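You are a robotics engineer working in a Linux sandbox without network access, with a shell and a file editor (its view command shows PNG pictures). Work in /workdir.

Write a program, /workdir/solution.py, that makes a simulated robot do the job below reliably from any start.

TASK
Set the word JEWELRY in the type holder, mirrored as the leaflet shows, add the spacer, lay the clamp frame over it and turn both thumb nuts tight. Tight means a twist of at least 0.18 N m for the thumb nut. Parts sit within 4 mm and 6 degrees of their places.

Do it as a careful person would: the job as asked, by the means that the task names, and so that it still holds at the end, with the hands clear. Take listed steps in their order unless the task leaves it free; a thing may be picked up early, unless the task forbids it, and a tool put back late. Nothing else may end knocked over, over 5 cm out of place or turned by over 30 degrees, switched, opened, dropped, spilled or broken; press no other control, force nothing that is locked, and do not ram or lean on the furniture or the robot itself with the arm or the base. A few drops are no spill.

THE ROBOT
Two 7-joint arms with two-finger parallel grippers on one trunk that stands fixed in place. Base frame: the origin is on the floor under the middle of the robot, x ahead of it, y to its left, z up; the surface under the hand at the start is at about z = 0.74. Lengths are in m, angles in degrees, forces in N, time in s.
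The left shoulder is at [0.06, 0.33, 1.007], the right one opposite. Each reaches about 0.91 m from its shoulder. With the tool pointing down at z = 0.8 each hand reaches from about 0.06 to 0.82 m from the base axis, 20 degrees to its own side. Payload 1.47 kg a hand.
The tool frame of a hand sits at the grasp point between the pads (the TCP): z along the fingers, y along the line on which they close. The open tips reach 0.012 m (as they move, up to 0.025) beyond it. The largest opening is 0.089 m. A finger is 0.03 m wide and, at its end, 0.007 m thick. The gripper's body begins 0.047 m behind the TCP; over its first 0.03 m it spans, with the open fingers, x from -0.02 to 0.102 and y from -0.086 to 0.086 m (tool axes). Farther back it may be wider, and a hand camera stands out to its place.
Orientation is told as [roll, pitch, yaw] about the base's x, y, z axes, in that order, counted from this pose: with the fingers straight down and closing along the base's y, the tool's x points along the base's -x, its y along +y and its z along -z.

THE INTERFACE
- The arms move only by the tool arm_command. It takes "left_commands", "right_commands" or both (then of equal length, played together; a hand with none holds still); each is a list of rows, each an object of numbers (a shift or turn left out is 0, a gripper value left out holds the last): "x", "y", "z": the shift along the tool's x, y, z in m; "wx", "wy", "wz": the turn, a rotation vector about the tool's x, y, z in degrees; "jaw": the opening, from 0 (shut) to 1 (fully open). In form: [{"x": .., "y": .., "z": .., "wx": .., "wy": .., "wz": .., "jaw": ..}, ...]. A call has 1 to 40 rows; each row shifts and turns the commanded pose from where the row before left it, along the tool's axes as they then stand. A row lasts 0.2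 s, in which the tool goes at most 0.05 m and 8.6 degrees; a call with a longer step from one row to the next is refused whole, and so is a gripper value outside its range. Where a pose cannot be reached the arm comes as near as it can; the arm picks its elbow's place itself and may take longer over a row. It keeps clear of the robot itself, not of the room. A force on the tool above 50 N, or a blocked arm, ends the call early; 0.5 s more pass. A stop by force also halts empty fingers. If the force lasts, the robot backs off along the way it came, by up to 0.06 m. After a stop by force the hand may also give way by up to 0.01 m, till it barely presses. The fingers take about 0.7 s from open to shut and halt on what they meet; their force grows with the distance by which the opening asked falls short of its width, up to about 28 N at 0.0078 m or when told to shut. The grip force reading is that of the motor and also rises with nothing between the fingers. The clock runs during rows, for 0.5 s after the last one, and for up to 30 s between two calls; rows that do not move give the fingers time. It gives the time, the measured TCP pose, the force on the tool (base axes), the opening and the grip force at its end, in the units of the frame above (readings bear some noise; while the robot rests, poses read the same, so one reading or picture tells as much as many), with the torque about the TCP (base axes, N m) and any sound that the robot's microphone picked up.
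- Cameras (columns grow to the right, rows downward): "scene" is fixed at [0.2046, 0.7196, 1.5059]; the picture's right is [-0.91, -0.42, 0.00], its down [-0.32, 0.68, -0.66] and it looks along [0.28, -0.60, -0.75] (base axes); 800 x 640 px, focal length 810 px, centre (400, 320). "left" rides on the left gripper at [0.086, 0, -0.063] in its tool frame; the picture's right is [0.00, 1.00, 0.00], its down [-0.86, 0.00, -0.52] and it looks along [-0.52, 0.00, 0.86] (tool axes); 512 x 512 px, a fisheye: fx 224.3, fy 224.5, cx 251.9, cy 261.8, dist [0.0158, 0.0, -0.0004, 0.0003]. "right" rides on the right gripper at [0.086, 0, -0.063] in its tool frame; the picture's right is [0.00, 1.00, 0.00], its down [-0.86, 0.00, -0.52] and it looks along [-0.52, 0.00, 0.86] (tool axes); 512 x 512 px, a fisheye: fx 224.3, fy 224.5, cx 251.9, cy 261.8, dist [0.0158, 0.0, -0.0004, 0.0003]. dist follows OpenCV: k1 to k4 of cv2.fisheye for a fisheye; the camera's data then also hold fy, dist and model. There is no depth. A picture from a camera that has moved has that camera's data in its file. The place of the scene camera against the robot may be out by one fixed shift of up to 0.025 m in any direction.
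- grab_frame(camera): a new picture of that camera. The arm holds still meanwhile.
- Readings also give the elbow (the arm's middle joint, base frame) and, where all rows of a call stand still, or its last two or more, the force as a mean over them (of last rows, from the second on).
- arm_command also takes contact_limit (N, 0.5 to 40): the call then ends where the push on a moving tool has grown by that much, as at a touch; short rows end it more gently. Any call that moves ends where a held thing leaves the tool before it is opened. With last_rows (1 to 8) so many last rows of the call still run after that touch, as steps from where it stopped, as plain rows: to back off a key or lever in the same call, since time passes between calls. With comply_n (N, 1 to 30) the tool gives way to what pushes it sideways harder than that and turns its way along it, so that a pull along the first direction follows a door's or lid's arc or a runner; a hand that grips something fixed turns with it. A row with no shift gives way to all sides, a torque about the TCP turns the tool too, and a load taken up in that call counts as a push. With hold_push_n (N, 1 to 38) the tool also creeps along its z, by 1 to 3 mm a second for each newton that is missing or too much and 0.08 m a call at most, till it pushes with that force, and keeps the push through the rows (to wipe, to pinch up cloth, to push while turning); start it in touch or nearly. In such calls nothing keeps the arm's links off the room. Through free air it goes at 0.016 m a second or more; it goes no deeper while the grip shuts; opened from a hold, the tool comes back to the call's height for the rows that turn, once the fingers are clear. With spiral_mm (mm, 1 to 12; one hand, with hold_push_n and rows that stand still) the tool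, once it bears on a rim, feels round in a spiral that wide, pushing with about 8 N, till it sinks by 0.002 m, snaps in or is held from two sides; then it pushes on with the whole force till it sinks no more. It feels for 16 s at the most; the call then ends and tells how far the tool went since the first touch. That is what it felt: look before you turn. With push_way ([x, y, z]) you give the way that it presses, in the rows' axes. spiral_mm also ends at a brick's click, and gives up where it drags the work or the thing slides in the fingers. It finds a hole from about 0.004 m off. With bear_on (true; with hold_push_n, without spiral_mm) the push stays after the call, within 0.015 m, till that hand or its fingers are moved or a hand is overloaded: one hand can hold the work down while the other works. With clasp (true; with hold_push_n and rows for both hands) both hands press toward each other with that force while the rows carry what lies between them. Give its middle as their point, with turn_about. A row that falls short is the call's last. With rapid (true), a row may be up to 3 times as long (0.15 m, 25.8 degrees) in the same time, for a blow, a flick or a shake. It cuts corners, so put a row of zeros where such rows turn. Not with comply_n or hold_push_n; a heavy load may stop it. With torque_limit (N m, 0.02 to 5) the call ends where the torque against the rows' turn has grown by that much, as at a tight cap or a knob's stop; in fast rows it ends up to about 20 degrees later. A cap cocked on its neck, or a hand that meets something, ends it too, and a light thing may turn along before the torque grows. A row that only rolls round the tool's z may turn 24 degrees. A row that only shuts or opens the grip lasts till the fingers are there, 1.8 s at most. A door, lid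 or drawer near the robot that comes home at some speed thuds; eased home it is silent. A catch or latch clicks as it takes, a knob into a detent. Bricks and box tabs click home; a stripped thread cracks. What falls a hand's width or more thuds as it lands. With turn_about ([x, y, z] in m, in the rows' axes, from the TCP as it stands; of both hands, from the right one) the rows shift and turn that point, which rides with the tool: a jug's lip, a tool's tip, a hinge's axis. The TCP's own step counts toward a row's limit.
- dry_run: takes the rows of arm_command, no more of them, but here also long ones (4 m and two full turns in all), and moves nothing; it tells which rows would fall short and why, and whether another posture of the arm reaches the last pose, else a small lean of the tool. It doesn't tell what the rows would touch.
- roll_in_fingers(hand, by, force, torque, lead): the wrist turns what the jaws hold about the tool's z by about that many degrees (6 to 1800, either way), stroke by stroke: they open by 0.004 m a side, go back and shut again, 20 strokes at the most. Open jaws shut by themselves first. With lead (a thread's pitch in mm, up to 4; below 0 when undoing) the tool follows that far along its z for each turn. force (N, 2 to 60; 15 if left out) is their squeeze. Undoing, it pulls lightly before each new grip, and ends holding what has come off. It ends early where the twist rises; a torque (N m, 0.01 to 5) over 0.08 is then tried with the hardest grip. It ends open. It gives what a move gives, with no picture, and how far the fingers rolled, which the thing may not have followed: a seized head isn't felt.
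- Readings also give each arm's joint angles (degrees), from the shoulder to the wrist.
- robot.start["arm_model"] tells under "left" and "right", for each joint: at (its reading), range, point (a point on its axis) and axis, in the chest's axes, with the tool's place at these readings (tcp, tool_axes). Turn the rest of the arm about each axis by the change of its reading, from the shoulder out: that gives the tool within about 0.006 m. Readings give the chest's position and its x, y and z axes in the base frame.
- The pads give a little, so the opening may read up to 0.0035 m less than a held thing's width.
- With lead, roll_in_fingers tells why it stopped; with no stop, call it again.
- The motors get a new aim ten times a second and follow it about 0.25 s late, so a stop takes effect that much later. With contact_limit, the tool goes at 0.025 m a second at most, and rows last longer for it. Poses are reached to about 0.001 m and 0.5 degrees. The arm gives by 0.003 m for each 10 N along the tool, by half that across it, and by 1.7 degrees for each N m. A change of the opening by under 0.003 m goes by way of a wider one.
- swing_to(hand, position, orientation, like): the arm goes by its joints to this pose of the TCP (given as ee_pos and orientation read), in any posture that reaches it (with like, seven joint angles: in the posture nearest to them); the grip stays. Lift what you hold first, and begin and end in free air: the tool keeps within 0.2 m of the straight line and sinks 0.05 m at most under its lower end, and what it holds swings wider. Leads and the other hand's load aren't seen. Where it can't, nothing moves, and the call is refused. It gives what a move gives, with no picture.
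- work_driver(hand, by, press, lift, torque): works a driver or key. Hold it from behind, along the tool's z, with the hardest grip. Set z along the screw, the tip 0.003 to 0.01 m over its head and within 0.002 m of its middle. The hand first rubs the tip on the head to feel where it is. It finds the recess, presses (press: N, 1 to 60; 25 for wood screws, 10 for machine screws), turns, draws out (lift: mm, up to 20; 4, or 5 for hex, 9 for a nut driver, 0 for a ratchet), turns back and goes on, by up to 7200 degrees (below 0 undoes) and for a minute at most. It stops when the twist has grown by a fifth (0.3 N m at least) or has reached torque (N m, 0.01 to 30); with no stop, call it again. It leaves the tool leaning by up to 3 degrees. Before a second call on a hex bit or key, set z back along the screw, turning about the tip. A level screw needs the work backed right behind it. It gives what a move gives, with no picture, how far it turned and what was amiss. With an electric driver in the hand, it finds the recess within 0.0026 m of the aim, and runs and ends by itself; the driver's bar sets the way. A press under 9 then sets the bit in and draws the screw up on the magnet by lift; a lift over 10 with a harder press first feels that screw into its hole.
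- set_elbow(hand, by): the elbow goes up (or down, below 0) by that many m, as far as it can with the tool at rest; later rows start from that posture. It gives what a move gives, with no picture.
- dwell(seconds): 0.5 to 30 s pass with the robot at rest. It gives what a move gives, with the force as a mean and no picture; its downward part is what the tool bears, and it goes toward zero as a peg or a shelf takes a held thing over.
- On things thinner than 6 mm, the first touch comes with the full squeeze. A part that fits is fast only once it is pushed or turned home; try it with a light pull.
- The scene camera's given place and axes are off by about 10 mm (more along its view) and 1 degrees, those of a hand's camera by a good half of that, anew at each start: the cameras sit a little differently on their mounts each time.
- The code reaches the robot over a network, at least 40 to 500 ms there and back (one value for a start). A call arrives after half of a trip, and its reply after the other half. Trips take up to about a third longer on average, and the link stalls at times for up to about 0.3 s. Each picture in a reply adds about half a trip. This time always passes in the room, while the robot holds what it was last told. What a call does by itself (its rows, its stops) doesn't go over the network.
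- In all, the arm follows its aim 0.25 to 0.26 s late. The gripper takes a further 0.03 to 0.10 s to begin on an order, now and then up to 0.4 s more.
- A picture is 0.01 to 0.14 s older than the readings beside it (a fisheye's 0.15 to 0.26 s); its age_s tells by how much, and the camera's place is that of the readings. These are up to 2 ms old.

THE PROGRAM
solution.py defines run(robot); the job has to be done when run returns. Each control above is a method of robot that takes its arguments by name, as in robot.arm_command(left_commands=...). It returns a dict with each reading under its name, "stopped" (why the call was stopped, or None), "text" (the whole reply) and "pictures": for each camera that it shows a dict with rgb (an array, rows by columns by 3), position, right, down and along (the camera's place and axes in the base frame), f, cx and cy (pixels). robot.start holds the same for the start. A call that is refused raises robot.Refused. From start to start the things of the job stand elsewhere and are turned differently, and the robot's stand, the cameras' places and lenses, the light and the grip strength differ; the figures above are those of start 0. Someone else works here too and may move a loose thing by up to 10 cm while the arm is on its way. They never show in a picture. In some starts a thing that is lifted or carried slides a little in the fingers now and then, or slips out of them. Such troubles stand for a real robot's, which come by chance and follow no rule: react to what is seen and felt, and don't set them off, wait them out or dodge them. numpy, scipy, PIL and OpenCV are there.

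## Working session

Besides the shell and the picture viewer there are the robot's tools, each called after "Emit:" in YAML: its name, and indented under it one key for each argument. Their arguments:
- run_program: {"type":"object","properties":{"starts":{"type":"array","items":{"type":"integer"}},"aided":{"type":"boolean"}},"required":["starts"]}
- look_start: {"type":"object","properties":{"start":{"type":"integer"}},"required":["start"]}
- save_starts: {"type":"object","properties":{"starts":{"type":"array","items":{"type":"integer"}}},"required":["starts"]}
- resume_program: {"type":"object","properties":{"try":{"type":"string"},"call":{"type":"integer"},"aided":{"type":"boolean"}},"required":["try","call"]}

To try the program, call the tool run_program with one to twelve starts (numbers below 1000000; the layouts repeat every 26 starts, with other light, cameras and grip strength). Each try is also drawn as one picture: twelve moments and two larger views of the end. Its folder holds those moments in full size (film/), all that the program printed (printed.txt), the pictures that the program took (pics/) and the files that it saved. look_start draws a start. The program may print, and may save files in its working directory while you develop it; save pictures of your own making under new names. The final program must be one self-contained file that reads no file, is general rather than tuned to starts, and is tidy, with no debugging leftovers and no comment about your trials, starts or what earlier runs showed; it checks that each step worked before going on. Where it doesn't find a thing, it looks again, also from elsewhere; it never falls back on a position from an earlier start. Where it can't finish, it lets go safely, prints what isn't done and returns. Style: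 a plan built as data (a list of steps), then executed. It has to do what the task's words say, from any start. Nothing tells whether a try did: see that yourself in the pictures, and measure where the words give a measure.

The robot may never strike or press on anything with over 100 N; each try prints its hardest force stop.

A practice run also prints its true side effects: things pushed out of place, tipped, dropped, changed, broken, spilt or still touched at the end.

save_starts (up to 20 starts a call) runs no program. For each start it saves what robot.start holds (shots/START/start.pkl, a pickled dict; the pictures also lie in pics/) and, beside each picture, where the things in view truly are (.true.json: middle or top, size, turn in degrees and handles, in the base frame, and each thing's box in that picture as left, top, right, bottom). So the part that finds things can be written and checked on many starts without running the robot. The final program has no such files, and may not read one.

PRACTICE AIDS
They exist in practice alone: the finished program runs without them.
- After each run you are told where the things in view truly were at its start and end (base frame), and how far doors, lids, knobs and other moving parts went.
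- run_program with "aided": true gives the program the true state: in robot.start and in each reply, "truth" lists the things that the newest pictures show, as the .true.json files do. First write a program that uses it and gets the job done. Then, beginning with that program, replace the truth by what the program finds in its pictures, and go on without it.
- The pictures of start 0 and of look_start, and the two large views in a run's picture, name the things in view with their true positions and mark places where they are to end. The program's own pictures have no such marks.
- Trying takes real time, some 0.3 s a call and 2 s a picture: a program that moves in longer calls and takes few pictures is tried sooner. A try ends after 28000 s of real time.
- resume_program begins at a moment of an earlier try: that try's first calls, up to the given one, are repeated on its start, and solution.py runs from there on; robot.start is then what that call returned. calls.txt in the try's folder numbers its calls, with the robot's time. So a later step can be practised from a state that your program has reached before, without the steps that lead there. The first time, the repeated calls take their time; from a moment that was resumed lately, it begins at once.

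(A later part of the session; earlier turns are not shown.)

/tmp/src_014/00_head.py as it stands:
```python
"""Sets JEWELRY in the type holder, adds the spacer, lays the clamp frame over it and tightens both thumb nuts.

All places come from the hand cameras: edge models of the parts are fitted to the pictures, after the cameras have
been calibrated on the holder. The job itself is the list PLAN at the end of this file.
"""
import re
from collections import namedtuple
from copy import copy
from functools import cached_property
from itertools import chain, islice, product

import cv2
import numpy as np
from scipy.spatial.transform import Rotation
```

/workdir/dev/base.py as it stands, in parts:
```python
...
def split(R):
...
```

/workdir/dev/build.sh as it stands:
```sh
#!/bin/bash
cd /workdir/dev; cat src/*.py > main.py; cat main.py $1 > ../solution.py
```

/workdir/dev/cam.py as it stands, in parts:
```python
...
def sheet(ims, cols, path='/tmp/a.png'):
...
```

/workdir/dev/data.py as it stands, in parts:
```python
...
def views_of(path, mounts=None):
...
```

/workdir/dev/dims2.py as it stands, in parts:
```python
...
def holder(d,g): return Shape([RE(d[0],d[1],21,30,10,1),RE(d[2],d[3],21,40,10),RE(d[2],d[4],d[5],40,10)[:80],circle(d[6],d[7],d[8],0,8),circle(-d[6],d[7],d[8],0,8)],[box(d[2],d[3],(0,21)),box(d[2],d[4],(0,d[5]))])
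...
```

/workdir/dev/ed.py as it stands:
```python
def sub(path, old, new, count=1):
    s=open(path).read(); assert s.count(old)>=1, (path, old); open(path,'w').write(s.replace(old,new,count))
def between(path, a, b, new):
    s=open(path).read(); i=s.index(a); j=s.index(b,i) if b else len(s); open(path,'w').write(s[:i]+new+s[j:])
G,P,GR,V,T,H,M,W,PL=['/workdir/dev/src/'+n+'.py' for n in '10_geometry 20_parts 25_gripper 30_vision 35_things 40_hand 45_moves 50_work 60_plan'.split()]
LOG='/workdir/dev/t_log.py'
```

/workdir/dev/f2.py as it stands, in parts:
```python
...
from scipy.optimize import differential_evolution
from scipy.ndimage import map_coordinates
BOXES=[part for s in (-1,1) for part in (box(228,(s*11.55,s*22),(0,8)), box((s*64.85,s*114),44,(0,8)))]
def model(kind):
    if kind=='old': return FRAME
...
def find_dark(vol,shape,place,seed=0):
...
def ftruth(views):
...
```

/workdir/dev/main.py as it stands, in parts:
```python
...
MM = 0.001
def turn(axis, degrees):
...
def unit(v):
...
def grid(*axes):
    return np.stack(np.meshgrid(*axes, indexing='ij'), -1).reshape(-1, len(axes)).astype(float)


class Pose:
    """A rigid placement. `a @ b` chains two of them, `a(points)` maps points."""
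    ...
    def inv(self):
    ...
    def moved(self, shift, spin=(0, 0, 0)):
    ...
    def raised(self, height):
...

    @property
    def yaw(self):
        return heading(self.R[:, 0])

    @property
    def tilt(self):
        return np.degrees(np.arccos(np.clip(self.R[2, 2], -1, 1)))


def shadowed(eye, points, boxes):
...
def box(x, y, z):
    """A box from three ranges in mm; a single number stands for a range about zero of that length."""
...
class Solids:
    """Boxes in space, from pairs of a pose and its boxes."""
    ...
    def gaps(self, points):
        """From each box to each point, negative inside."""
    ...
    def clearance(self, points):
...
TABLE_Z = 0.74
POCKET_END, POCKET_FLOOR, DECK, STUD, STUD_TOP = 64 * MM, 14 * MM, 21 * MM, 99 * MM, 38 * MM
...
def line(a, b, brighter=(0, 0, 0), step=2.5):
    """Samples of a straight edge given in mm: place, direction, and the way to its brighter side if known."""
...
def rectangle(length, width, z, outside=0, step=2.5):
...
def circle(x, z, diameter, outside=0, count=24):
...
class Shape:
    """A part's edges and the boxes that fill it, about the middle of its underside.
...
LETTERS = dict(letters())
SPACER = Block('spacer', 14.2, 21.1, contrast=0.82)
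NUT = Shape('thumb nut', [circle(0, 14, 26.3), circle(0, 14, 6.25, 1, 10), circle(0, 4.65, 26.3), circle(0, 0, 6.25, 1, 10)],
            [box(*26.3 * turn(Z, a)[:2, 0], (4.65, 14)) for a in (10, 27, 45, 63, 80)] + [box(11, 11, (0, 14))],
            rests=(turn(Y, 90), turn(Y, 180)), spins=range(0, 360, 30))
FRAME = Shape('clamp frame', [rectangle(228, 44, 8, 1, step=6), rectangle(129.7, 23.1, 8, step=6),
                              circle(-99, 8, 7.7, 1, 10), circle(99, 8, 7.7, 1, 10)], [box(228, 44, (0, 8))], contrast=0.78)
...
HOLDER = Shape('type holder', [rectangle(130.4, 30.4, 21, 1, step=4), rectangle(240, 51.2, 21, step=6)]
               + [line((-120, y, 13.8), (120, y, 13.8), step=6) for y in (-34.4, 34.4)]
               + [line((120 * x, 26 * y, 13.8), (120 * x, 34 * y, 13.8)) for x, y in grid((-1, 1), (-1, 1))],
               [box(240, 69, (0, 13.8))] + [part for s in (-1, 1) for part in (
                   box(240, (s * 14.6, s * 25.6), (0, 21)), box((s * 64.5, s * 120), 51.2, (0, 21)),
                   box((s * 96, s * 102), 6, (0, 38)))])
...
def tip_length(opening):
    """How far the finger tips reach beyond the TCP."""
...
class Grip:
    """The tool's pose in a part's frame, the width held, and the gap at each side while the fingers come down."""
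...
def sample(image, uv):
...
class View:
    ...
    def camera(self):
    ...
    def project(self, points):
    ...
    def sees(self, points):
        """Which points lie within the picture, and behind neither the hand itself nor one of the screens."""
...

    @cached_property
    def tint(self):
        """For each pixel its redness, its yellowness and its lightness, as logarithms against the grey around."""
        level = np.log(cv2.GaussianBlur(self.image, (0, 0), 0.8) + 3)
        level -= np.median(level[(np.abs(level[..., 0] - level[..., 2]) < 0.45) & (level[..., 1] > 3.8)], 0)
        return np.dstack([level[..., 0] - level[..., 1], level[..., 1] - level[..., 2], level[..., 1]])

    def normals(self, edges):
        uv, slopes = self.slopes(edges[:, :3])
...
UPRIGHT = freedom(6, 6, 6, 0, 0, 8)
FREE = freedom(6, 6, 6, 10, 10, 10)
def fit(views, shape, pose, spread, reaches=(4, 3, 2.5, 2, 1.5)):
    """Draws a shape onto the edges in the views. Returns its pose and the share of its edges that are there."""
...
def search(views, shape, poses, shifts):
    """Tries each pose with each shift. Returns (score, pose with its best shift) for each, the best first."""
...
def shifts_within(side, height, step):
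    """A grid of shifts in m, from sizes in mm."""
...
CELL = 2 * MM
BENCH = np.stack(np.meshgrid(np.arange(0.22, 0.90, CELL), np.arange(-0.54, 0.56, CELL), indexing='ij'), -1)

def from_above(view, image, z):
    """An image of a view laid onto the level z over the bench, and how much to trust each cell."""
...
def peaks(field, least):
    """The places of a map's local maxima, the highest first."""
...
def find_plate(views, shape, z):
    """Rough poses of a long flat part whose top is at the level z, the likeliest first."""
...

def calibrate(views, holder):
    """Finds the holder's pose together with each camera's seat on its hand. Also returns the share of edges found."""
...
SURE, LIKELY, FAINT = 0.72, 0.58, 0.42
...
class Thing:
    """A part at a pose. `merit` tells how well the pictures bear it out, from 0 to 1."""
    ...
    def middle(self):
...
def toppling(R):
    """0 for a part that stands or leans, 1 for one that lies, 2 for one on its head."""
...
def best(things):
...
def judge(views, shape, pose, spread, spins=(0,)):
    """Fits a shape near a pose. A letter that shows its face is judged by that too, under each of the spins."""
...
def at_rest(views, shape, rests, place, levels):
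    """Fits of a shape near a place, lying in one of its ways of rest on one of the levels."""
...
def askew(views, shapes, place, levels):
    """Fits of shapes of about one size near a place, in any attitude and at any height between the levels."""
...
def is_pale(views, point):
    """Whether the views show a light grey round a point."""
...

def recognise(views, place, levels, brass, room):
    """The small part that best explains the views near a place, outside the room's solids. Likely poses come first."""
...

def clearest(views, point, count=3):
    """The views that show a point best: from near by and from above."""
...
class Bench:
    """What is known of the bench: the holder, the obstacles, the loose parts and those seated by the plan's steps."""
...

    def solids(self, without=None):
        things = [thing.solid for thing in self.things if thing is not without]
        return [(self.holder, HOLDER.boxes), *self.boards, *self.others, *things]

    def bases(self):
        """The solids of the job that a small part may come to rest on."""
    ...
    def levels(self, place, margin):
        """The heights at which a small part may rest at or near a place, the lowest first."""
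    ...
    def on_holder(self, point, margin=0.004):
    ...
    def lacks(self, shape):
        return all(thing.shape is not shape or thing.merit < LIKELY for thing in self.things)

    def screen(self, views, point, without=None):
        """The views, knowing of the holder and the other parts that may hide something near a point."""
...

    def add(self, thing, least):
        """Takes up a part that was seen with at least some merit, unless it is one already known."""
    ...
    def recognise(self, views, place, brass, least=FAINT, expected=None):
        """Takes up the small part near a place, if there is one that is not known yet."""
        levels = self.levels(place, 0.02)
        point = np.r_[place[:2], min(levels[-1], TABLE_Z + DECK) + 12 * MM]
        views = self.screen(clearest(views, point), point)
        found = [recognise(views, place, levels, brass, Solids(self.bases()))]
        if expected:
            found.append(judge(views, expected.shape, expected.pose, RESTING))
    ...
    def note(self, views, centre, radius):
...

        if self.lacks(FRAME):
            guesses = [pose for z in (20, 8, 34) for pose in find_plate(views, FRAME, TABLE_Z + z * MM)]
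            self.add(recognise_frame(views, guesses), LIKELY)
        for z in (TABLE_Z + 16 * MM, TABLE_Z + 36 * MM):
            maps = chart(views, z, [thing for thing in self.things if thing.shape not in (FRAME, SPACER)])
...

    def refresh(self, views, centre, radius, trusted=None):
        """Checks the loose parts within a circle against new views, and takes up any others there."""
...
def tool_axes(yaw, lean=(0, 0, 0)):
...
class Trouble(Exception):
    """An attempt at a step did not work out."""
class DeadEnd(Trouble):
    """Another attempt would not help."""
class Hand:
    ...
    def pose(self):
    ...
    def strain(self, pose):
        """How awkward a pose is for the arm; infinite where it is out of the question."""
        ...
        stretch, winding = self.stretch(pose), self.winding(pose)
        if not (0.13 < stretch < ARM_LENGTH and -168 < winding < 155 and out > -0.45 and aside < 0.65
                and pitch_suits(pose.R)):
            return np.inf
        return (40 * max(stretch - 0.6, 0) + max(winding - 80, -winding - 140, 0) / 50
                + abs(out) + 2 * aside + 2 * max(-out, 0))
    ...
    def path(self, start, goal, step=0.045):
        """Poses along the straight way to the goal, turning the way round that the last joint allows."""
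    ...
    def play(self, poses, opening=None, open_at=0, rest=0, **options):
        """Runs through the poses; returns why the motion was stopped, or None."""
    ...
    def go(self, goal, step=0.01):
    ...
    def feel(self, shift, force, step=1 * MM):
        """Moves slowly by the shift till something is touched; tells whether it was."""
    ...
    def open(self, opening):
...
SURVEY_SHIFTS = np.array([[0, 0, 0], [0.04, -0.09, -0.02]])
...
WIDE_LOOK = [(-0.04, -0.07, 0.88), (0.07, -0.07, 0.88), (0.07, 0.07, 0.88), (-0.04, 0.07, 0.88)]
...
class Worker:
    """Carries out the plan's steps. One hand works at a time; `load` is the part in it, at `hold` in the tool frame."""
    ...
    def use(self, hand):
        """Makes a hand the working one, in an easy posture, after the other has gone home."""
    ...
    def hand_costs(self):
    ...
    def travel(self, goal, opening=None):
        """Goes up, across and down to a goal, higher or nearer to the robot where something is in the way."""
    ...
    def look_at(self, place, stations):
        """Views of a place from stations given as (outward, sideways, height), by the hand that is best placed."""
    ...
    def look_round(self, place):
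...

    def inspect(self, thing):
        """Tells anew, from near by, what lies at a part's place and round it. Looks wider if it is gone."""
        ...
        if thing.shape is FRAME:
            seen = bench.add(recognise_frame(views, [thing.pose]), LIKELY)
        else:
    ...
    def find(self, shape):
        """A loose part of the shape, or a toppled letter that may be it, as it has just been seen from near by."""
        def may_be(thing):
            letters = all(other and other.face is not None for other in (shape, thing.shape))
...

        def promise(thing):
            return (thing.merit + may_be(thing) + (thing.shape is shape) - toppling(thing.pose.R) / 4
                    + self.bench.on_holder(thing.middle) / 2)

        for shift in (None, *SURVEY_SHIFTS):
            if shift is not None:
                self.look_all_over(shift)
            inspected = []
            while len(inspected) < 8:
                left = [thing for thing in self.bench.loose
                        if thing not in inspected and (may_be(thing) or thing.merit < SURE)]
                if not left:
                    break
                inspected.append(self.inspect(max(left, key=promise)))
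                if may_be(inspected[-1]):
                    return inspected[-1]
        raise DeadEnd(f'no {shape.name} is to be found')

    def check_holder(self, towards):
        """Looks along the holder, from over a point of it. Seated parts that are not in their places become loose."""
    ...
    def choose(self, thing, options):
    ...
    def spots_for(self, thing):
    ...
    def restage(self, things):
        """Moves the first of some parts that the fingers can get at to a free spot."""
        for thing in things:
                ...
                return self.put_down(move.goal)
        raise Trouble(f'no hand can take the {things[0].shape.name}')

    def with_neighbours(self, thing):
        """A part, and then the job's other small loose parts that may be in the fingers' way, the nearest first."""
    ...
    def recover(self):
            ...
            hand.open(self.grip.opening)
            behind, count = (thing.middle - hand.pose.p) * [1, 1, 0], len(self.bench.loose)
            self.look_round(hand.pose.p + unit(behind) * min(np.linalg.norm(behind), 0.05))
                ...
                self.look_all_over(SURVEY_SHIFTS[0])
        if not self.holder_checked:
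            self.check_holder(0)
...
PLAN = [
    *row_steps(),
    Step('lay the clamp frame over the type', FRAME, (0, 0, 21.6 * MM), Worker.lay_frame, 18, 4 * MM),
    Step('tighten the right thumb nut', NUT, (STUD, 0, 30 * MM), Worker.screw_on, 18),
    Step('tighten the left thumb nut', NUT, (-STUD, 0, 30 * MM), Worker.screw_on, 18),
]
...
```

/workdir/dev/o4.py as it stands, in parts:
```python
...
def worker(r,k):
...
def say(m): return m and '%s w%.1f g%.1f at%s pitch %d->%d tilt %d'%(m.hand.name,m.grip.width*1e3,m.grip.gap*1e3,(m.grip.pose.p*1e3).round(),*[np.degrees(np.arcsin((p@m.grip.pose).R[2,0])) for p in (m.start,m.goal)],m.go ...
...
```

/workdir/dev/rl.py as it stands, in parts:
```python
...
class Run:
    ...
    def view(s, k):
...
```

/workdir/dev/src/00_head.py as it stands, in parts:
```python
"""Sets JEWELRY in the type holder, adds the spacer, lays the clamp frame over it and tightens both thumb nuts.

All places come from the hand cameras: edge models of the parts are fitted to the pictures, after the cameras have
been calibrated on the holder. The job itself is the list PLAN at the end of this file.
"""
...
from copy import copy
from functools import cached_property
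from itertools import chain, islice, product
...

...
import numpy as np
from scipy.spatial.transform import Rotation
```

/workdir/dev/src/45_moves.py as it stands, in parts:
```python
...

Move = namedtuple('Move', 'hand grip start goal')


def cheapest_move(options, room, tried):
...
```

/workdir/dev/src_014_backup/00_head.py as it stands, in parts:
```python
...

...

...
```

```bash
cd /workdir/dev; export OMP_NUM_THREADS=1; cp -r src src_019_backup; cat > /tmp/e.py <<'E'
import sys; sys.path.insert(0,'/workdir/dev')
from ed import *
HD='/workdir/dev/src/00_head.py'
sub(HD,'from functools import cached_property','from functools import cached_property, partial')
sub(HD,'from scipy.spatial.transform import Rotation','from scipy.ndimage import map_coordinates\nfrom scipy.optimize import differential_evolution\nfrom scipy.spatial.transform import Rotation')
between(P,"FRAME = Shape(","BOARD = ",'''FRAME = Shape('clamp frame', [rectangle(*size, z, step=6) for size in ((228, 44), (129.7, 23.1)) for z in (0, 8)]
              + [circle(x, 8, 7.7, 1, 10) for x in (-99, 99)],
              [part for s in (-1, 1) for part in (box(228, (s * 11.55, s * 22), (0, 8)), box((s * 64.85, s * 114), 44, (0, 8)))],
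              contrast=0.75)
''')
sub(V,'''    def normals(self, edges):''','''    @cached_property
    def dark(self):
        """For each pixel how clearly it is a dark grey, from 0 to 1."""
        grey = (np.abs(self.tint[..., :2]) < (0.2, 0.25)).all(2)
        return np.float32(grey * np.clip((-self.tint[..., 2] - 0.3) / 0.25, 0, 1))

    def normals(self, edges):''')
sub(V,'''def calibrate(views, holder):''','''def find_dark(views, shape):
    """Rough poses of a dark flat part in any attitude: where it fills the most of what all views show dark."""
    corner, cell = np.r_[BENCH[0, 0], TABLE_Z + shape.middle[2]], np.array([CELL, CELL, 6 * MM])
    volume = []
    for z in corner[2] + np.arange(11) * cell[2]:
        dark, trust = np.swapaxes([from_above(view, view.dark, z) for view in views], 0, 1)
        volume.append(((dark * trust).sum(0) / (trust.sum(0) + 1)) ** 2)
    volume, body = np.dstack(volume), shape.points[shape.points[:, 2] == 0]

    def emptiness(trials):
        points = trials[:3].T[:, None] + body @ Rotation.from_euler('xyz', trials[3:].T, degrees=True).inv().as_matrix()
        return -map_coordinates(volume, ((points - corner) / cell).T, order=1, mode='grid-constant').mean(0)

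    for x, y in peaks(cv2.GaussianBlur(volume.max(2), (0, 0), 15), 0.1)[:4]:
        bounds = [(x - 0.1, x + 0.1), (y - 0.1, y + 0.1), (corner[2], TABLE_Z + 0.05), (-90, 90), (-25, 25), (-10, 190)]
        found = differential_evolution(emptiness, bounds, popsize=30, maxiter=150, tol=0.003, seed=0, polish=False,
                                       vectorized=True, updating='deferred').x
        R = Rotation.from_euler('xyz', found[3:], degrees=True).as_matrix()
        yield Pose(found[:3] - R @ shape.middle, R)


def calibrate(views, holder):''')
sub(T,'''    @property
    def solid(self):
        return self.pose, self.shape.boxes
''','''    @property
    def solid(self):
        return self.pose, self.shape.boxes

    def may_be(self, shape):
        """Whether it has the shape, or is a toppled letter of about that width."""
        letters = all(other and other.face is not None for other in (shape, self.shape))
        return self.shape is shape or (letters and toppling(self.pose.R) and abs(self.shape.width - shape.width) < 1.6 * MM)
''')
between(T,'def recognise(views, place','def clearest(','''def is_dark(views, points):
    """Whether most of the points are in sight and of a dark grey."""
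    seen = np.array([view.sees(points) for view in views])
    dark = np.array([sample(view.dark, view.project(points)) for view in views])
    return np.mean((dark * seen).sum(0) / np.maximum(seen.sum(0), 1)) > 0.4


def is_possible(thing, views, room):
    """Whether a small part lies outside the room's solids and, if it is the spacer, has the spacer's colour."""
    return room.clearance(thing.pose(thing.shape.points)) > -3 * MM and (thing.shape is not SPACER or is_pale(views, thing.middle))


def recognise(views, place, levels, brass, room):
    """The small part that best explains the views near a place. Likely poses are tried first."""
    families = [[LETTERS[name] for name in names] for names in ('JFL', 'EPRY', 'W')] + [[NUT]] if brass else [[SPACER]]
    shapes, found = list(chain(*families)), []
    for stage in ((at_rest(views, shape, shape.rests[:1], place, levels) for shape in shapes),
                  (at_rest(views, shape, shape.rests[1:], place, levels) for shape in shapes),
                  (askew(views, family, place, levels) for family in families)):
        found += [thing for thing in chain(*stage) if is_possible(thing, views, room)]
        if best(found).merit > SURE:
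            break
    return best(found)


def recognise_frame(views, guesses):
    """The clamp frame near any of some poses; it is taken to lie level unless it fits clearly better tilted."""
    found = []
    for guess in guesses:
        starts = [Pose(guess.p, turn(Z, guess.yaw + spin)) for spin in (-3, -1.5, 0, 1.5, 3)]
        level = best(judge(views, FRAME, pose, UPRIGHT) for _, pose in search(views, FRAME, starts, shifts_within(8, 6, 2))[:1])
        tilted = judge(views, FRAME, fit(views, FRAME, guess, FREE, (8, 6, 5, 4))[0], FREE)
        found.append(tilted if tilted.merit > level.merit + 0.05 else level)
    return best(thing for thing in found if thing.shape and is_dark(views, thing.pose(FRAME.points)))


''')
sub(T,'thing.merit < LIKELY for thing in self.things)','thing.merit < SURE for thing in self.things)')
sub(T,'''        levels = self.levels(place, 0.02)
        point = np.r_[place[:2], min(levels[-1], TABLE_Z + DECK) + 12 * MM]
        views = self.screen(clearest(views, point), point)
        found = [recognise(views, place, levels, brass, Solids(self.bases()))]
''','''        views = self.views_of(views, place)
        found = [recognise(views, place, self.levels(place, 0.02), brass, Solids(self.bases()))]
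''')
sub(T,'''    def add(self, thing, least):''','''    def views_of(self, views, place):
        """The best views of a small part that lies at a place."""
        point = np.r_[place[:2], min(self.levels(place, 0.02)[-1], TABLE_Z + DECK) + 12 * MM]
        return self.screen(clearest(views, point), point)

    def add(self, thing, least):''')
sub(T,'''        if self.lacks(FRAME):
            guesses = [pose for z in (20, 8, 34) for pose in find_plate(views, FRAME, TABLE_Z + z * MM)]
            self.add(recognise_frame(views, guesses), LIKELY)
''','''        if all(thing.shape is not FRAME for thing in self.things):
            self.add(recognise_frame(views, chain(find_plate(views, FRAME, TABLE_Z + 20 * MM), find_dark(views, FRAME))), LIKELY)
''')
sub(T,'''    def refresh(self, views''','''    def comb(self, views, shape):
        """Seeks a small part spot by spot all over the holder, where it does not stand out by its colour."""
        found, room = [], Solids(self.bases())
        for place in self.holder(grid(range(-128, 129, 16), range(-40, 41, 16), [0]) * MM):
            seeing = self.views_of(views, place)
            fits = at_rest(seeing, shape, shape.rests, place, self.levels(place, 0.012))
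            found.append(best(thing for thing in fits if is_possible(thing, seeing, room)))
        for thing in sorted(found, key=lambda thing: -thing.merit)[:5]:
            if thing.shape and self.recognise(views, thing.middle, shape is not SPACER, LIKELY).merit > SURE:
                break

    def refresh(self, views''')
sub(H,'0.13 < stretch','0.18 < stretch')
sub(H,'40 * max(stretch - 0.6, 0) +','40 * max(stretch - 0.6, (0.27 - stretch) / 2, 0) +')
E
python3 /tmp/e.py; ./build.sh; cat > f6.py <<'E'
from o4 import *
from f2 import ftruth
for name,k in (('019_start22',105),('019_start23',115),('019_start24',176)):
    r=Run(name); views=[r.view(i) for i in range(k,k+4)]; c=np.array(ftruth(views)[0]['centre'])
    t0=time.time(); t=recognise_frame(views,find_dark(views,FRAME)); print(name,t.shape and ((t.middle-c)*1e3).round(1),t.merit,t.shape and t.pose.tilt,'%.1fs'%(time.time()-t0))
    views=[r.view(i) for i in range(k+4,k+16)]; print([v.l['tag'][-1] for v in views][::4])
    t0=time.time(); t=recognise_frame(views,find_dark(views,FRAME)); print(name,t.shape and ((t.middle-c)*1e3).round(1),t.merit,t.shape and t.pose.tilt,'%.1fs'%(time.time()-t0))
for name,k in (('019_start16',81),('019_start21',86)):
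    r=Run(name); w,v=worker(r,k); views=[r.view(i) for i in range(k,k+4)]; n=len(w.bench.loose); t0=time.time()
    w.bench.comb(views,SPACER); print(name,[(t.shape.name,t.middle*1e3,t.merit,t.pose.tilt) for t in w.bench.loose[n:]],'%.1fs'%(time.time()-t0))
E
python3 f6.py
```

```text
019_start22 [-0.  -0.2  0. ] 1.0526984083667061 0.0 3.0s
['check_holder', 'look_at', 'look_at']
019_start22 [-298.7 -136.9   46.5] 1.2103442673304028 24.950122121740062 5.7s
019_start23 [-0.1 -0.1  0.2] 0.9751671616438465 15.658994378699381 3.3s
['survey', 'survey', 'survey']
019_start23 [-0.2 -0.2  0.3] 0.9617744540609245 15.393743613634651 5.3s
019_start24 [-0.4 -0.5  0.8] 1.0063569674430692 44.88235532812915 2.8s
['check_holder', 'look_at', 'look_at']
019_start24 [-261.9 -150.4   17.8] 1.200393569271619 25.168286048728874 5.4s
019_start16 [('spacer', array([584.73,  46.34, 789.55]), np.float64(0.9341252491668388), np.float64(1.2074182697257333e-06))] 28.8s
019_start21 [('spacer', array([535.33,  45.42, 789.55]), np.float64(0.8326162894308846), np.float64(8.537736462515939e-07))] 31.2s
```

```bash
cd /workdir/dev; export OMP_NUM_THREADS=1; cat > f7.py <<'E'
from o4 import *
r=Run('019_start22'); k=105
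views=[r.view(i) for i in range(k+4,k+16)]
t=recognise_frame(views,find_dark(views,FRAME)); print(t.middle,t.merit)
ims=[]
for v in views:
    e=FRAME.seen(v,t.pose); print(v.k,len(e),end='; ')
    if len(e):
        im=v.image.astype(np.uint8).copy()
        for q in v.project(e[:,:3]): cv2.circle(im,(int(q[0]),int(q[1])),1,(255,0,0),-1)
        ims.append(im)
sheet(ims[:3],3)
E
python3 f7.py
```

```text
[ 0.3  -0.19  0.79] 1.2103442673304028
109 208; 110 0; 111 0; 112 0; 113 0; 114 0; 115 0; 116 0; 117 0; 118 0; 119 0; 120 0; 
```

View /tmp/a.png

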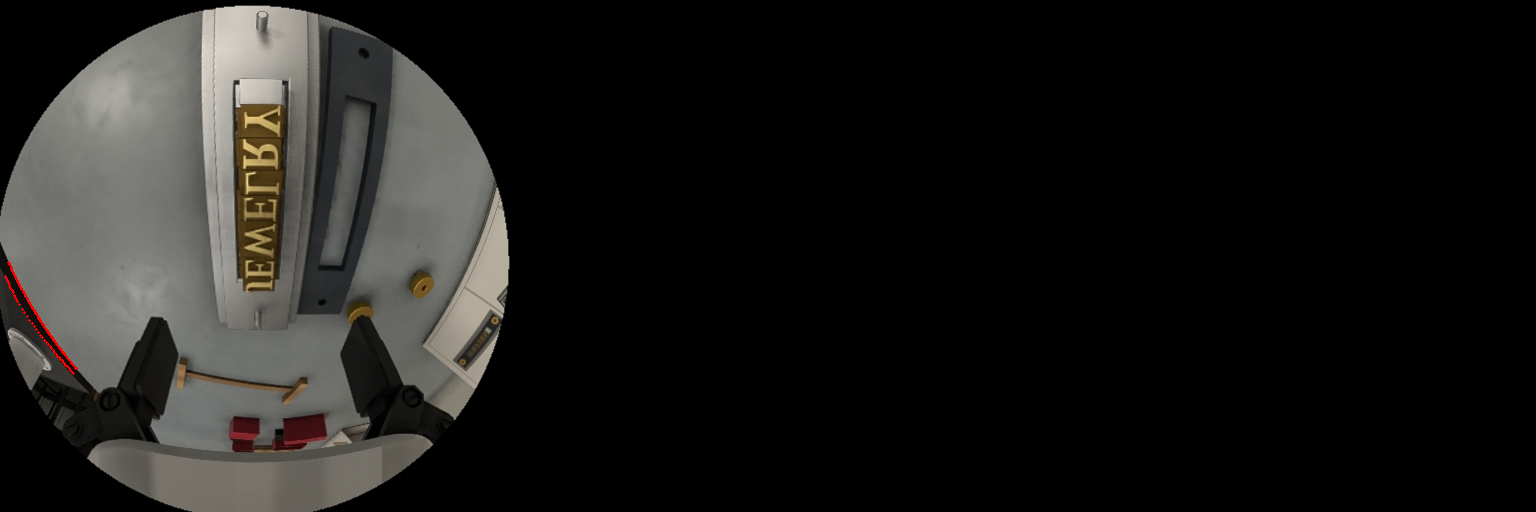

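```bash
cd /workdir/dev; export OMP_NUM_THREADS=1; cat > /tmp/e.py <<'E'
import sys; sys.path.insert(0,'/workdir/dev')
from ed import *
between(T,'def is_dark(','def is_possible(','''def darkness(views, points):
    """The share of the points that two or more views show from above as a dark grey."""
    seen = np.array([view.sees(points) & (unit(view.camera.p - points)[:, 2] > 0.5) for view in views])
    dark = np.array([sample(view.dark, view.project(points)) for view in views])
    return np.mean((dark * seen).sum(0) / np.maximum(seen.sum(0), 2))


''')
sub(T,'is_dark(views, thing.pose(FRAME.points)))','darkness(views, thing.pose(FRAME.points)) > 0.3)')
E
python3 /tmp/e.py; ./build.sh; cat > f8.py <<'E'
from o4 import *
from f2 import ftruth
import os, main
def rep(tag,views,guesses):
    T=ftruth(views)
    if not T: return
    c=np.array(T[0]['centre']); out=[]; d=main.darkness; main.darkness=lambda *a:1
    for g in guesses:
        t=recognise_frame(views,[g])
        if t.shape: out.append((np.linalg.norm(t.middle-c)<0.004,t.merit,d(views,t.pose(FRAME.points)),t.pose.tilt))
    main.darkness=d
    print(tag,'true',['m%.2f d%.2f t%d'%o[1:] for o in out if o[0]],'false',['m%.2f d%.2f'%o[1:3] for o in out if not o[0] and o[1]>0.5],flush=True)
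for d in sys.argv[1:]:
    r=Run(d); n=[k for k,l in enumerate(r.log) if l['holder']][0]
    views=[r.view(k) for k in range(n)]
    rep(d+' survey',views,list(find_dark(views,FRAME)))
    for k,l in enumerate(r.log):
        if l['step'] and 'frame' in l['step'] and l['tag'][-1:]==['pick']:
            views=[r.view(k-2),r.view(k-1)]; rep('    close',views,[t.pose for t in r.view(k).loose if t.shape is FRAME])
E
python3 f8.py 010_start1 010_start10 010_start6 013_start17 013_start18 013_start2 013_start20 013_start3 013_start7 014_start4 014_start8 014_start9 014_start11 019_start16 019_start19 019_start21 019_start22 019_start23 019_start24
```

```text
010_start1 survey true ['m1.13 d0.89 t0', 'm1.13 d0.89 t0'] false ['m0.56 d0.18', 'm0.98 d0.33']
    close true ['m0.99 d0.77 t0'] false []
010_start10 survey true ['m1.10 d0.89 t0'] false ['m0.81 d0.17']
    close true ['m0.90 d0.84 t0'] false []
010_start6 survey true [] false ['m0.65 d0.75']
    close true ['m1.01 d0.85 t0'] false []
    close true ['m1.02 d0.84 t0'] false []
013_start17 survey true ['m1.09 d0.88 t0', 'm1.09 d0.88 t0'] false []
    close true ['m0.97 d0.88 t0'] false []
013_start18 survey true [] false ['m0.85 d0.36', 'm0.53 d0.39']
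    close true ['m0.85 d0.85 t0'] false []
013_start2 survey true ['m1.02 d0.86 t0', 'm1.02 d0.86 t0'] false ['m0.75 d0.19']
    close true ['m0.97 d0.86 t0'] false []
013_start20 survey true ['m1.07 d0.88 t0'] false ['m0.90 d0.27', 'm0.52 d0.34']
    close true ['m0.96 d0.85 t0'] false []
013_start3 survey true ['m0.95 d0.90 t0'] false []
    close true ['m0.99 d0.91 t0'] false []
013_start7 survey true ['m1.19 d0.93 t0'] false []
    close true ['m1.07 d0.84 t0'] false []
014_start4 survey true [] false ['m0.52 d0.67', 'm0.54 d0.71', 'm0.51 d0.52']
014_start8 survey true [] false ['m0.51 d0.54']
014_start9 survey true ['m1.00 d0.92 t0', 'm1.00 d0.92 t0'] false ['m0.79 d0.35', 'm0.98 d0.31']
014_start11 survey true ['m1.09 d0.90 t0'] false ['m0.73 d0.37', 'm0.52 d0.35', 'm0.64 d0.38']
019_start16 survey true [] false ['m0.59 d0.47', 'm0.54 d0.56', 'm0.56 d0.61']
019_start19 survey true [] false ['m0.65 d0.49']
    close true ['m1.05 d0.87 t0'] false []
019_start21 survey true ['m1.03 d0.87 t0'] false ['m0.69 d0.36']
019_start22 survey true ['m1.12 d0.86 t0'] false ['m0.99 d0.22']
    close true ['m0.99 d0.91 t0'] false []
    close true ['m1.10 d0.90 t0'] false []
019_start23 survey true ['m0.95 d0.84 t0', 'm0.94 d0.84 t0'] false []
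    close true ['m0.90 d0.84 t0'] false []
019_start24 survey true [] false ['m0.62 d0.18', 'm0.96 d0.26', 'm0.74 d0.29']
    close true ['m1.06 d0.84 t0'] false []
```

```bash
cd /workdir/dev; export OMP_NUM_THREADS=1; cat > f9.py <<'E'
from o4 import *
from f2 import ftruth
ims=[]
for d in '010_start6 013_start18 014_start4 014_start8 019_start16 019_start24'.split():
    r=Run(d); n=[k for k,l in enumerate(r.log) if l['holder']][0]
    views=[r.view(k) for k in range(n)]; T=ftruth(views)[0]
    vol=[]
    for z in TABLE_Z+4*MM+np.arange(11)*6*MM:
        dark, trust = np.swapaxes([from_above(view, view.dark, z) for view in views], 0, 1)
        vol.append(((dark * trust).sum(0) / (trust.sum(0) + 1)) ** 2)
    vol=np.dstack(vol); im=np.dstack([vol.max(2)*255]*3).astype(np.uint8).copy()
    px=lambda p:tuple(int(a) for a in ((np.array(p)[:2]-BENCH[0,0])/CELL)[::-1])
    for p in peaks(cv2.GaussianBlur(vol.max(2), (0, 0), 15), 0.1)[:4]: cv2.circle(im,px(p),4,(0,255,0),-1)
    for g in find_dark(views,FRAME):
        cv2.line(im,px(g([-.114,0,0])),px(g([.114,0,0])),(255,0,0),1)
        if np.linalg.norm(g.p-T['centre'])<0.05: print(d,(g(FRAME.middle)-T['centre'])*1e3,g.yaw-T['yaw'],g.tilt)
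    ims.append(im)
sheet(ims,3)
E
python3 f9.py
```

```text
(no output)
```

View /tmp/a.png

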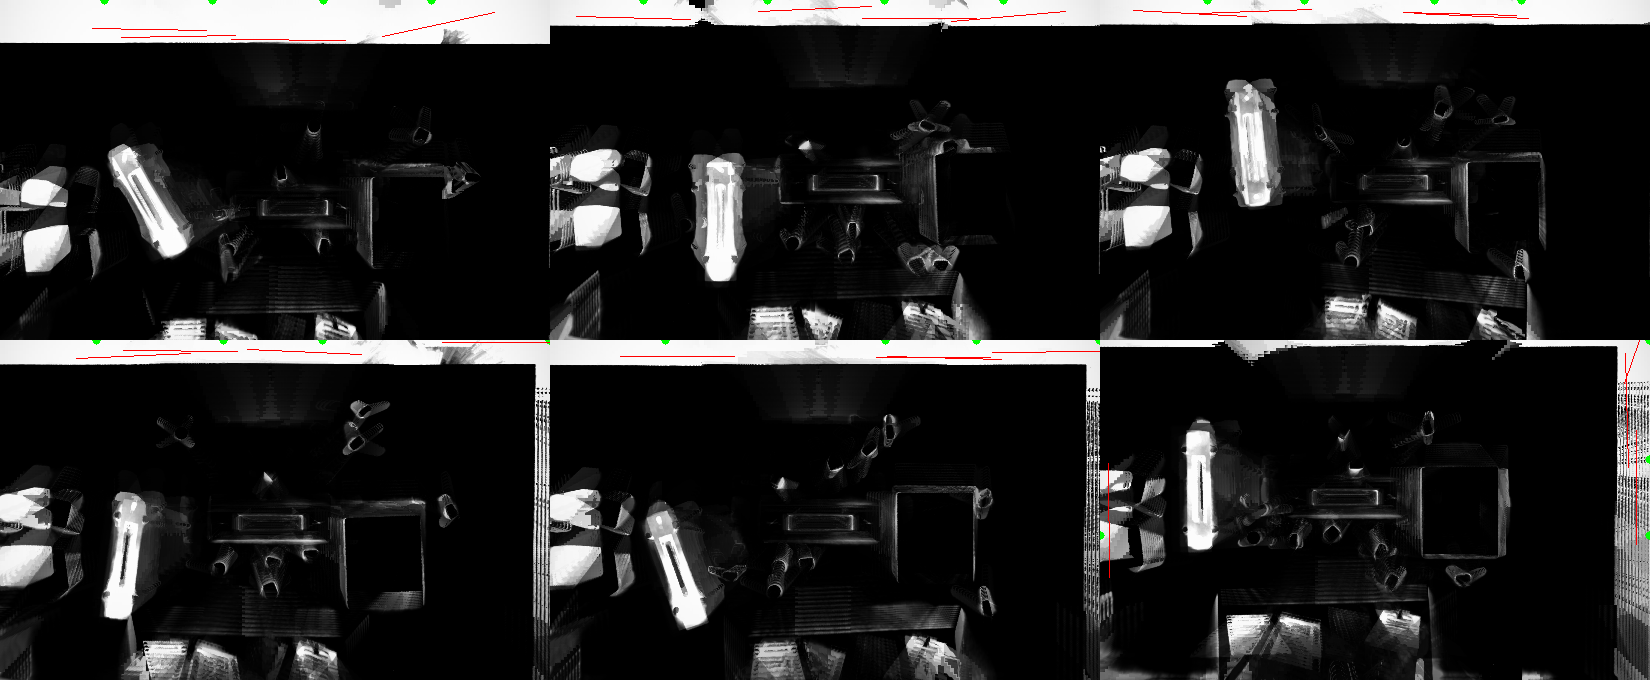

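```bash
cd /workdir/dev; export OMP_NUM_THREADS=1; cat > /tmp/e.py <<'E'
import sys; sys.path.insert(0,'/workdir/dev')
from ed import *
sub(V,"def from_above(view","WORK_AREA = (BENCH[..., 0] > 0.33) & (np.abs(BENCH[..., 1]) < 0.45)\n\n\ndef from_above(view")
sub(V,"indexing='ij'), -1)\n\n\nWORK_AREA","indexing='ij'), -1)\nWORK_AREA")
sub(V,"volume.append(((dark * trust).sum(0) / (trust.sum(0) + 1)) ** 2)","volume.append(WORK_AREA * ((dark * trust).sum(0) / (trust.sum(0) + 1)) ** 2)")
sub(T,'thing.pose(FRAME.points)) > 0.3)','thing.pose(FRAME.points)) > 0.5)')
sub(T,"find_dark(views, FRAME))), LIKELY)","find_dark(views, FRAME))), SURE)")
sub(T,"if all(thing.shape is not FRAME for thing in self.things):","if self.lacks(FRAME):")
sub(W,"recognise_frame(views, [thing.pose]), LIKELY)","recognise_frame(views, [thing.pose]), SURE)")
E
python3 /tmp/e.py; ./build.sh; python3 f8.py 010_start1 010_start6 013_start18 014_start4 014_start8 014_start9 019_start16 019_start19 019_start24 | grep survey
```

```text
010_start1 survey true ['m1.13 d0.89 t0', 'm1.13 d0.89 t0'] false []
010_start6 survey true ['m0.98 d0.87 t0', 'm0.98 d0.87 t0'] false []
013_start18 survey true ['m1.02 d0.90 t0'] false []
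014_start4 survey true ['m1.05 d0.83 t0'] false []
014_start8 survey true ['m1.05 d0.93 t0', 'm1.05 d0.93 t0'] false ['m0.60 d0.30']
014_start9 survey true ['m1.00 d0.92 t0', 'm1.00 d0.92 t0'] false ['m0.53 d0.32']
019_start16 survey true ['m1.13 d0.91 t0', 'm1.13 d0.91 t0'] false []
019_start19 survey true ['m1.15 d0.90 t0', 'm1.15 d0.90 t0'] false []
019_start24 survey true ['m1.12 d0.92 t0'] false []
```

```bash
cd /workdir/dev; export OMP_NUM_THREADS=1; cat > /tmp/e.py <<'E'
import sys; sys.path.insert(0,'/workdir/dev')
from ed import *
sub(T,'thing.pose(FRAME.points)) > 0.5)','thing.pose(FRAME.points)) > 0.45)')
sub(W,'''    def inspect(self, thing):''','''    def look_over_holder(self, shape):
        bench = self.bench
        views = self.look_at(bench.holder.p, WIDE_LOOK)
        bench.refresh(views, bench.holder.p, 0.14)
        if shape is not FRAME:
            bench.comb(views, shape)

    def searches(self, shape):
        """Ever wider searches for a part that is missing."""
        return [partial(self.look_over_holder, shape)] + [partial(self.look_all_over, shift) for shift in SURVEY_SHIFTS]

    def inspect(self, thing):''')
between(W,'        def may_be(thing):','    def check_holder','''        def promise(thing):
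            return (thing.merit + thing.may_be(shape) + (thing.shape is shape) - toppling(thing.pose.R) / 4
                    + self.bench.on_holder(thing.middle) / 2)

        for look in [lambda: None] + self.searches(shape):
            look()
            inspected = []
            while len(inspected) < 8:
                left = [thing for thing in self.bench.loose
                        if thing not in inspected and (thing.may_be(shape) or thing.merit < SURE)]
                if not left:
                    break
                inspected.append(self.inspect(max(left, key=promise)))
                if inspected[-1].may_be(shape):
                    return inspected[-1]
        raise DeadEnd(f'no {shape.name} is to be found')

''')
between(W,"            behind, count = ","        if not self.holder_checked:",'''            behind, known = (thing.middle - hand.pose.p) * [1, 1, 0], list(self.bench.loose)
            place = hand.pose.p + unit(behind) * min(np.linalg.norm(behind), 0.05)
            for look in [partial(self.look_round, place)] + self.searches(thing.shape)[:2]:
                look()
                if any(other.may_be(thing.shape) and other not in known for other in self.bench.loose):
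                    break
''')
sub(W,'''        """Moves the first of some parts that the fingers can get at to a free spot."""''','''        """Moves the first of some parts that the fingers can get at to a free spot; failing that, drags the very first."""''')
sub(W,'''        raise Trouble(f'no hand can take the {things[0].shape.name}')
''','''        self.drag(things[0])

    def drag(self, thing):
        """Puts the shut fingers on a part and draws it a little way toward free room."""
        move = self.choose(thing, dragging_moves(self.hand_costs(), thing, self.bench.fixtures()))
        if not move:
            raise DeadEnd(f'no hand can get at the {thing.shape.name}')
        self.tried.append(move)
        self.use(move.hand)
        hand, tool = move.hand, move.start @ move.grip.pose
        self.travel(tool.raised(0.01), 0)
        self.holder_checked = False
        hand.feel(Z * (TABLE_Z + tip_length(0) + 2 * MM - hand.aim.p[2]), 2, step=2 * MM)
        hand.play(hand.path(hand.aim, hand.aim.moved(move.goal.p - move.start.p), 2 * MM), hold_push_n=4)
        hand.aim = hand.pose
        hand.go(hand.aim.raised(0.03))
        self.bench.loose.remove(thing)
        self.look_round(thing.middle)
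''')
sub(T,'''    def solids(self, without=None):
        things = [thing.solid for thing in self.things if thing is not without]
        return [(self.holder, HOLDER.boxes), *self.boards, *self.others, *things]
''','''    def fixtures(self):
        return [(self.holder, HOLDER.boxes), *self.boards, *self.others]

    def solids(self, without=None):
        return self.fixtures() + [thing.solid for thing in self.things if thing is not without]
''')
open(M,'a').write('''
def dragging_moves(hands, thing, fixtures):
    """Options that draw a part aside with the shut fingers on top of it: the more room it gets, the cheaper."""
    points, room = thing.pose(thing.shape.points), Solids(fixtures)
    for hand, yaw in product(hands, range(0, 360, 15)):
        R = tool_axes(yaw)
        for way in (R[:, 1], -R[:, 1]):
            tips = np.r_[(thing.middle + 4 * MM * way)[:2], points[:, 2].max()]
            grip = Grip(thing.shape, thing.pose.inv()(tips), thing.pose.R.T @ R, 0, 0, 0)
            spare = room.gaps((points + DRAG * way) * [1, 1, 0] + TABLE_Z * Z).min(0)
            cost = hands[hand] + hand.strain(thing.pose @ grip.pose) - np.minimum(spare, 0.03).mean() / MM
            yield cost, Move(hand, grip, thing.pose, thing.pose.moved(DRAG * way))

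''')
sub(M,"Move = namedtuple('Move', 'hand grip start goal')\n","Move = namedtuple('Move', 'hand grip start goal')\nDRAG = 0.03\n")
E
python3 /tmp/e.py; tail -22 src/45_moves.py | head -8; ./build.sh; cat > f10.py <<'E'
from o4 import *
for name,k in (('019_start22',105),('019_start23',115),('019_start24',176)):
    r=Run(name); w,v=worker(r,k); views=[r.view(i) for i in range(k,k+4)]; b=w.bench
    b.refresh(views,b.holder.p,0.14); t=[t for t in b.loose if t.shape is FRAME][0]; step=PLAN[8]; t0=time.time()
    print(name,t.middle,t.pose.tilt,'direct',say(w.choose(t,direct_moves(w.hand_costs(),t,(b.holder@Pose(step.place)).raised(step.drop)))),'%.1f'%(time.time()-t0))
    print('  stage',say(w.choose(t,staging_moves(w.hand_costs(),t,w.spots_for(t)))),'%.1f'%(time.time()-t0),[x.shape.name for x in w.with_neighbours(t)])
    m=w.choose(t,dragging_moves(w.hand_costs(),t,b.fixtures())); print('  drag',say(m),m.goal.p-m.start.p,'%.1f'%(time.time()-t0))
E
python3 f10.py
```

```text
    """Options that put a part down where, and as, it is easier to take."""
    for grips, hand in product(loose_grips(thing), hands):
        cost = hands[hand] + hand.strain(thing.pose @ grips[0].pose)
        if cost < np.inf:
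            ways = put_downs(hand, thing.shape, grips[0], spots)
            for grip, (extra, pose) in product(grips, {round(way[1].tilt / 15): way for way in ways[::-1]}.values()):
                yield cost + extra + grip.cost, Move(hand, grip, thing.pose, pose)

019_start22 [ 0.6  -0.05  0.74] 0.0 direct None 0.0
  stage None 1.4 ['clamp frame', 'thumb nut']
  drag right w0.0 g0.0 at[ 0. -4. 32.] pitch 0->0 tilt 0 [ 0.03 -0.    0.  ] 1.5
019_start23 [ 0.5  -0.05  0.77] 15.658994378699381 direct right w44.0 g5.0 at[-15.   0.  21.] pitch 12->0 tilt 0 0.0
  stage right w44.0 g5.0 at[-12.  -0.  21.] pitch 12->0 tilt 0 0.3 ['clamp frame']
  drag right w0.0 g0.0 at[10. -6. 59.] pitch 0->0 tilt 15 [-0.03  0.    0.  ] 0.4
019_start24 [ 0.56 -0.04  0.77] 44.88235532812915 direct None 0.0
  stage None 0.0 ['clamp frame']
  drag right w0.0 g0.0 at[ 0. 27. 37.] pitch 0->0 tilt 44 [ 0.03 -0.    0.  ] 0.1
```

```bash
cd /workdir/dev; export OMP_NUM_THREADS=1; sed -n '1,4p;400,404p' ../runs/019_start22/calls.txt | cut -c1-160; cat > mk_resume.py <<'E'
"""mk_resume.py RUN:VIEW ... -> t_state.py with the worker's state after those views; prints the calls to resume from."""
from o4 import *
import base64, zlib, re
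S=[]
def PP(p): return (p.p.tolist(),p.R.tolist())
def SS(s): return (PP(s[0]),[np.asarray(b).tolist() for b in s[1]])
for a in sys.argv[1:]:
    name,k=a.split(':'); k=int(k); r=Run(name); base=r
    st=r.log[0].get('state')
    w,v=worker(r,k); b=w.bench; l=r.log[k]
    rows=[x for x in open(r.dir+'/calls.txt') if 'grab_frame' in x]
    row=rows[len(rows)-len(r.log)+k]; print(name,k,l['t'],l['step'],l['tag'],'->',row.strip()[:80])
    S.append(dict(t=l['t'],pos=l['last'][l['hand']+'_ee_pos'],hand=l['hand'],mounts={h:PP(Pose(*[m for m in r.log if m['hand']==h][-1]['mount'])) for h in('left','right')},
      holder=PP(b.holder),boards=[SS(s) for s in b.boards],others=[SS(s) for s in b.others],rests=[PP(p) for p in b.frame_rests],busy=np.packbits(b.busy>=0.3).tobytes(),
      loose=[(t.shape.name,PP(t.pose),float(t.merit)) for t in b.loose],seated=[(t.shape.name,PP(t.pose)) for t in b.seated.values()]))
    S[-1]['pos']=[float(x) for x in S[-1]['pos']]
open('t_state.py','w').write('''
import base64, zlib
_S = pickle.loads(zlib.decompress(base64.b64decode(%r)))
_init = Worker.__init__
def _resumed(w, robot):
    _init(w, robot)
    s = min(_S, key=lambda s: np.linalg.norm(np.array(robot.start[s['hand'] + '_ee_pos']) - s['pos']) + abs(robot.start['time'] - s['t']) / 1000)
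    names = {x.name: x for x in [*LETTERS.values(), SPACER, NUT, FRAME]}; solid = lambda x: (Pose(*x[0]), [np.array(b) for b in x[1]])
    for h in w.hands:
        h.mount = Pose(*s['mounts'][h.name])
        if h.name == s['hand']: w.hand = h
    b = w.bench = Bench.__new__(Bench)
    b.holder, b.boards, b.others, b.frame_rests = Pose(*s['holder']), [*map(solid, s['boards'])], [*map(solid, s['others'])], [Pose(*p) for p in s['rests']]
    b.busy = np.unpackbits(np.frombuffer(s['busy'], np.uint8))[:BENCH[..., 0].size].reshape(BENCH.shape[:2])
    b.loose = [Thing(names[n], Pose(*p), m) for n, p, m in s['loose']]
    b.seated = {step: Thing(names[n], Pose(*p), 1.0) for step, (n, p) in zip(PLAN, s['seated'])}
    _state['base'] = s; _say('RESUMED', s['t'], robot.start['time'])
Worker.__init__ = _resumed
''' % base64.b64encode(zlib.compress(pickle.dumps(S))).decode())
E
grep -E "checked [78] " ../runs/019_start*/log.txt ../runs/013_start*/log.txt | cut -c1-80,120-200 | awk '{print $1,$2,$3,$4,$6,$7,$NF}'
```

```text
1 2.4 s swing_to
2 4.8 s swing_to
3 4.9 s dry_run
4 8.1 s arm_command
400 644.6 s dry_run
401 648.7 s arm_command
402 648.8 s grab_frame
403 648.9 s dry_run
404 650.9 s arm_command
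../runs/019_start16/log.txt: 526.1 checked 7 [583.9 0.3] 77
../runs/019_start16/log.txt: 605.9 checked 7 [583.9 0.3] 97
../runs/019_start19/log.txt: 759.1 checked 7 [583.6 50.3] 103
../runs/019_start19/log.txt: 810.0 checked 8 [583.6 50.3] 108
../runs/019_start21/log.txt: 613.5 checked 7 [533.8 0.1] 82
../runs/019_start21/log.txt: 736.5 checked 7 [533.8 0.1] 102
../runs/019_start22/log.txt: 685.1 checked 7 [533.9 -49.7] 88
../runs/019_start22/log.txt: 731.4 checked 7 [533.9 -49.7] 96
../runs/019_start22/log.txt: 766.3 checked 8 [533.9 -49.7] 101
../runs/019_start22/log.txt: 816.9 checked 8 [533.9 -49.7] 109
../runs/019_start23/log.txt: 982.1 checked 7 [533.8 50.3] 95
../runs/019_start23/log.txt:1037.2 checked 7 holder 50.3] -89.9 103
../runs/019_start23/log.txt:1138.6 checked 8 holder 50.3] -89.9 111
../runs/019_start23/log.txt:1260.4 checked 8 holder 50.3] -89.9 131
../runs/019_start24/log.txt: 891.6 checked 7 [533.6 -50.2] 90
../runs/019_start24/log.txt:1003.4 checked 7 holder -50.2] -89.9 110
../runs/019_start24/log.txt:1516.7 checked 8 holder -50.2] -89.9 172
../runs/019_start24/log.txt:1575.9 checked 8 holder -50.2] -89.9 180
../runs/013_start10/log.txt: 908.2 checked 7 [533.8 -49.9] 134
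../runs/013_start10/log.txt: 953.2 checked 8 [533.8 -49.9] 139
../runs/013_start17/log.txt: 400.5 checked 7 [533.8 99.9] 54
../runs/013_start17/log.txt: 442.6 checked 8 [533.8 99.9] 59
../runs/013_start18/log.txt: 517.9 checked 7 [583.6 50.2] 65
../runs/013_start18/log.txt: 560.3 checked 8 [583.6 50.2] 70
../runs/013_start2/log.txt: 446.7 checked 7 [533.8 -50. 66
../runs/013_start2/log.txt: 487.1 checked 8 [533.8 -50. 71
../runs/013_start20/log.txt: 577.6 checked 7 [533.7 0.2] 60
../runs/013_start20/log.txt: 630.7 checked 8 [533.7 0.2] 65
../runs/013_start3/log.txt: 533.1 checked 7 [533.6 50.1] 81
../runs/013_start3/log.txt: 577.9 checked 8 [533.6 50.1] 86
../runs/013_start6/log.txt: 702.1 checked 7 [633.6 49.9] 95
../runs/013_start6/log.txt: 788.5 checked 8 [633.6 49.9] 103
../runs/013_start7/log.txt: 504.8 checked 7 [533.5 50.2] 64
../runs/013_start7/log.txt: 582.2 checked 8 [533.5 50.2] 72
```

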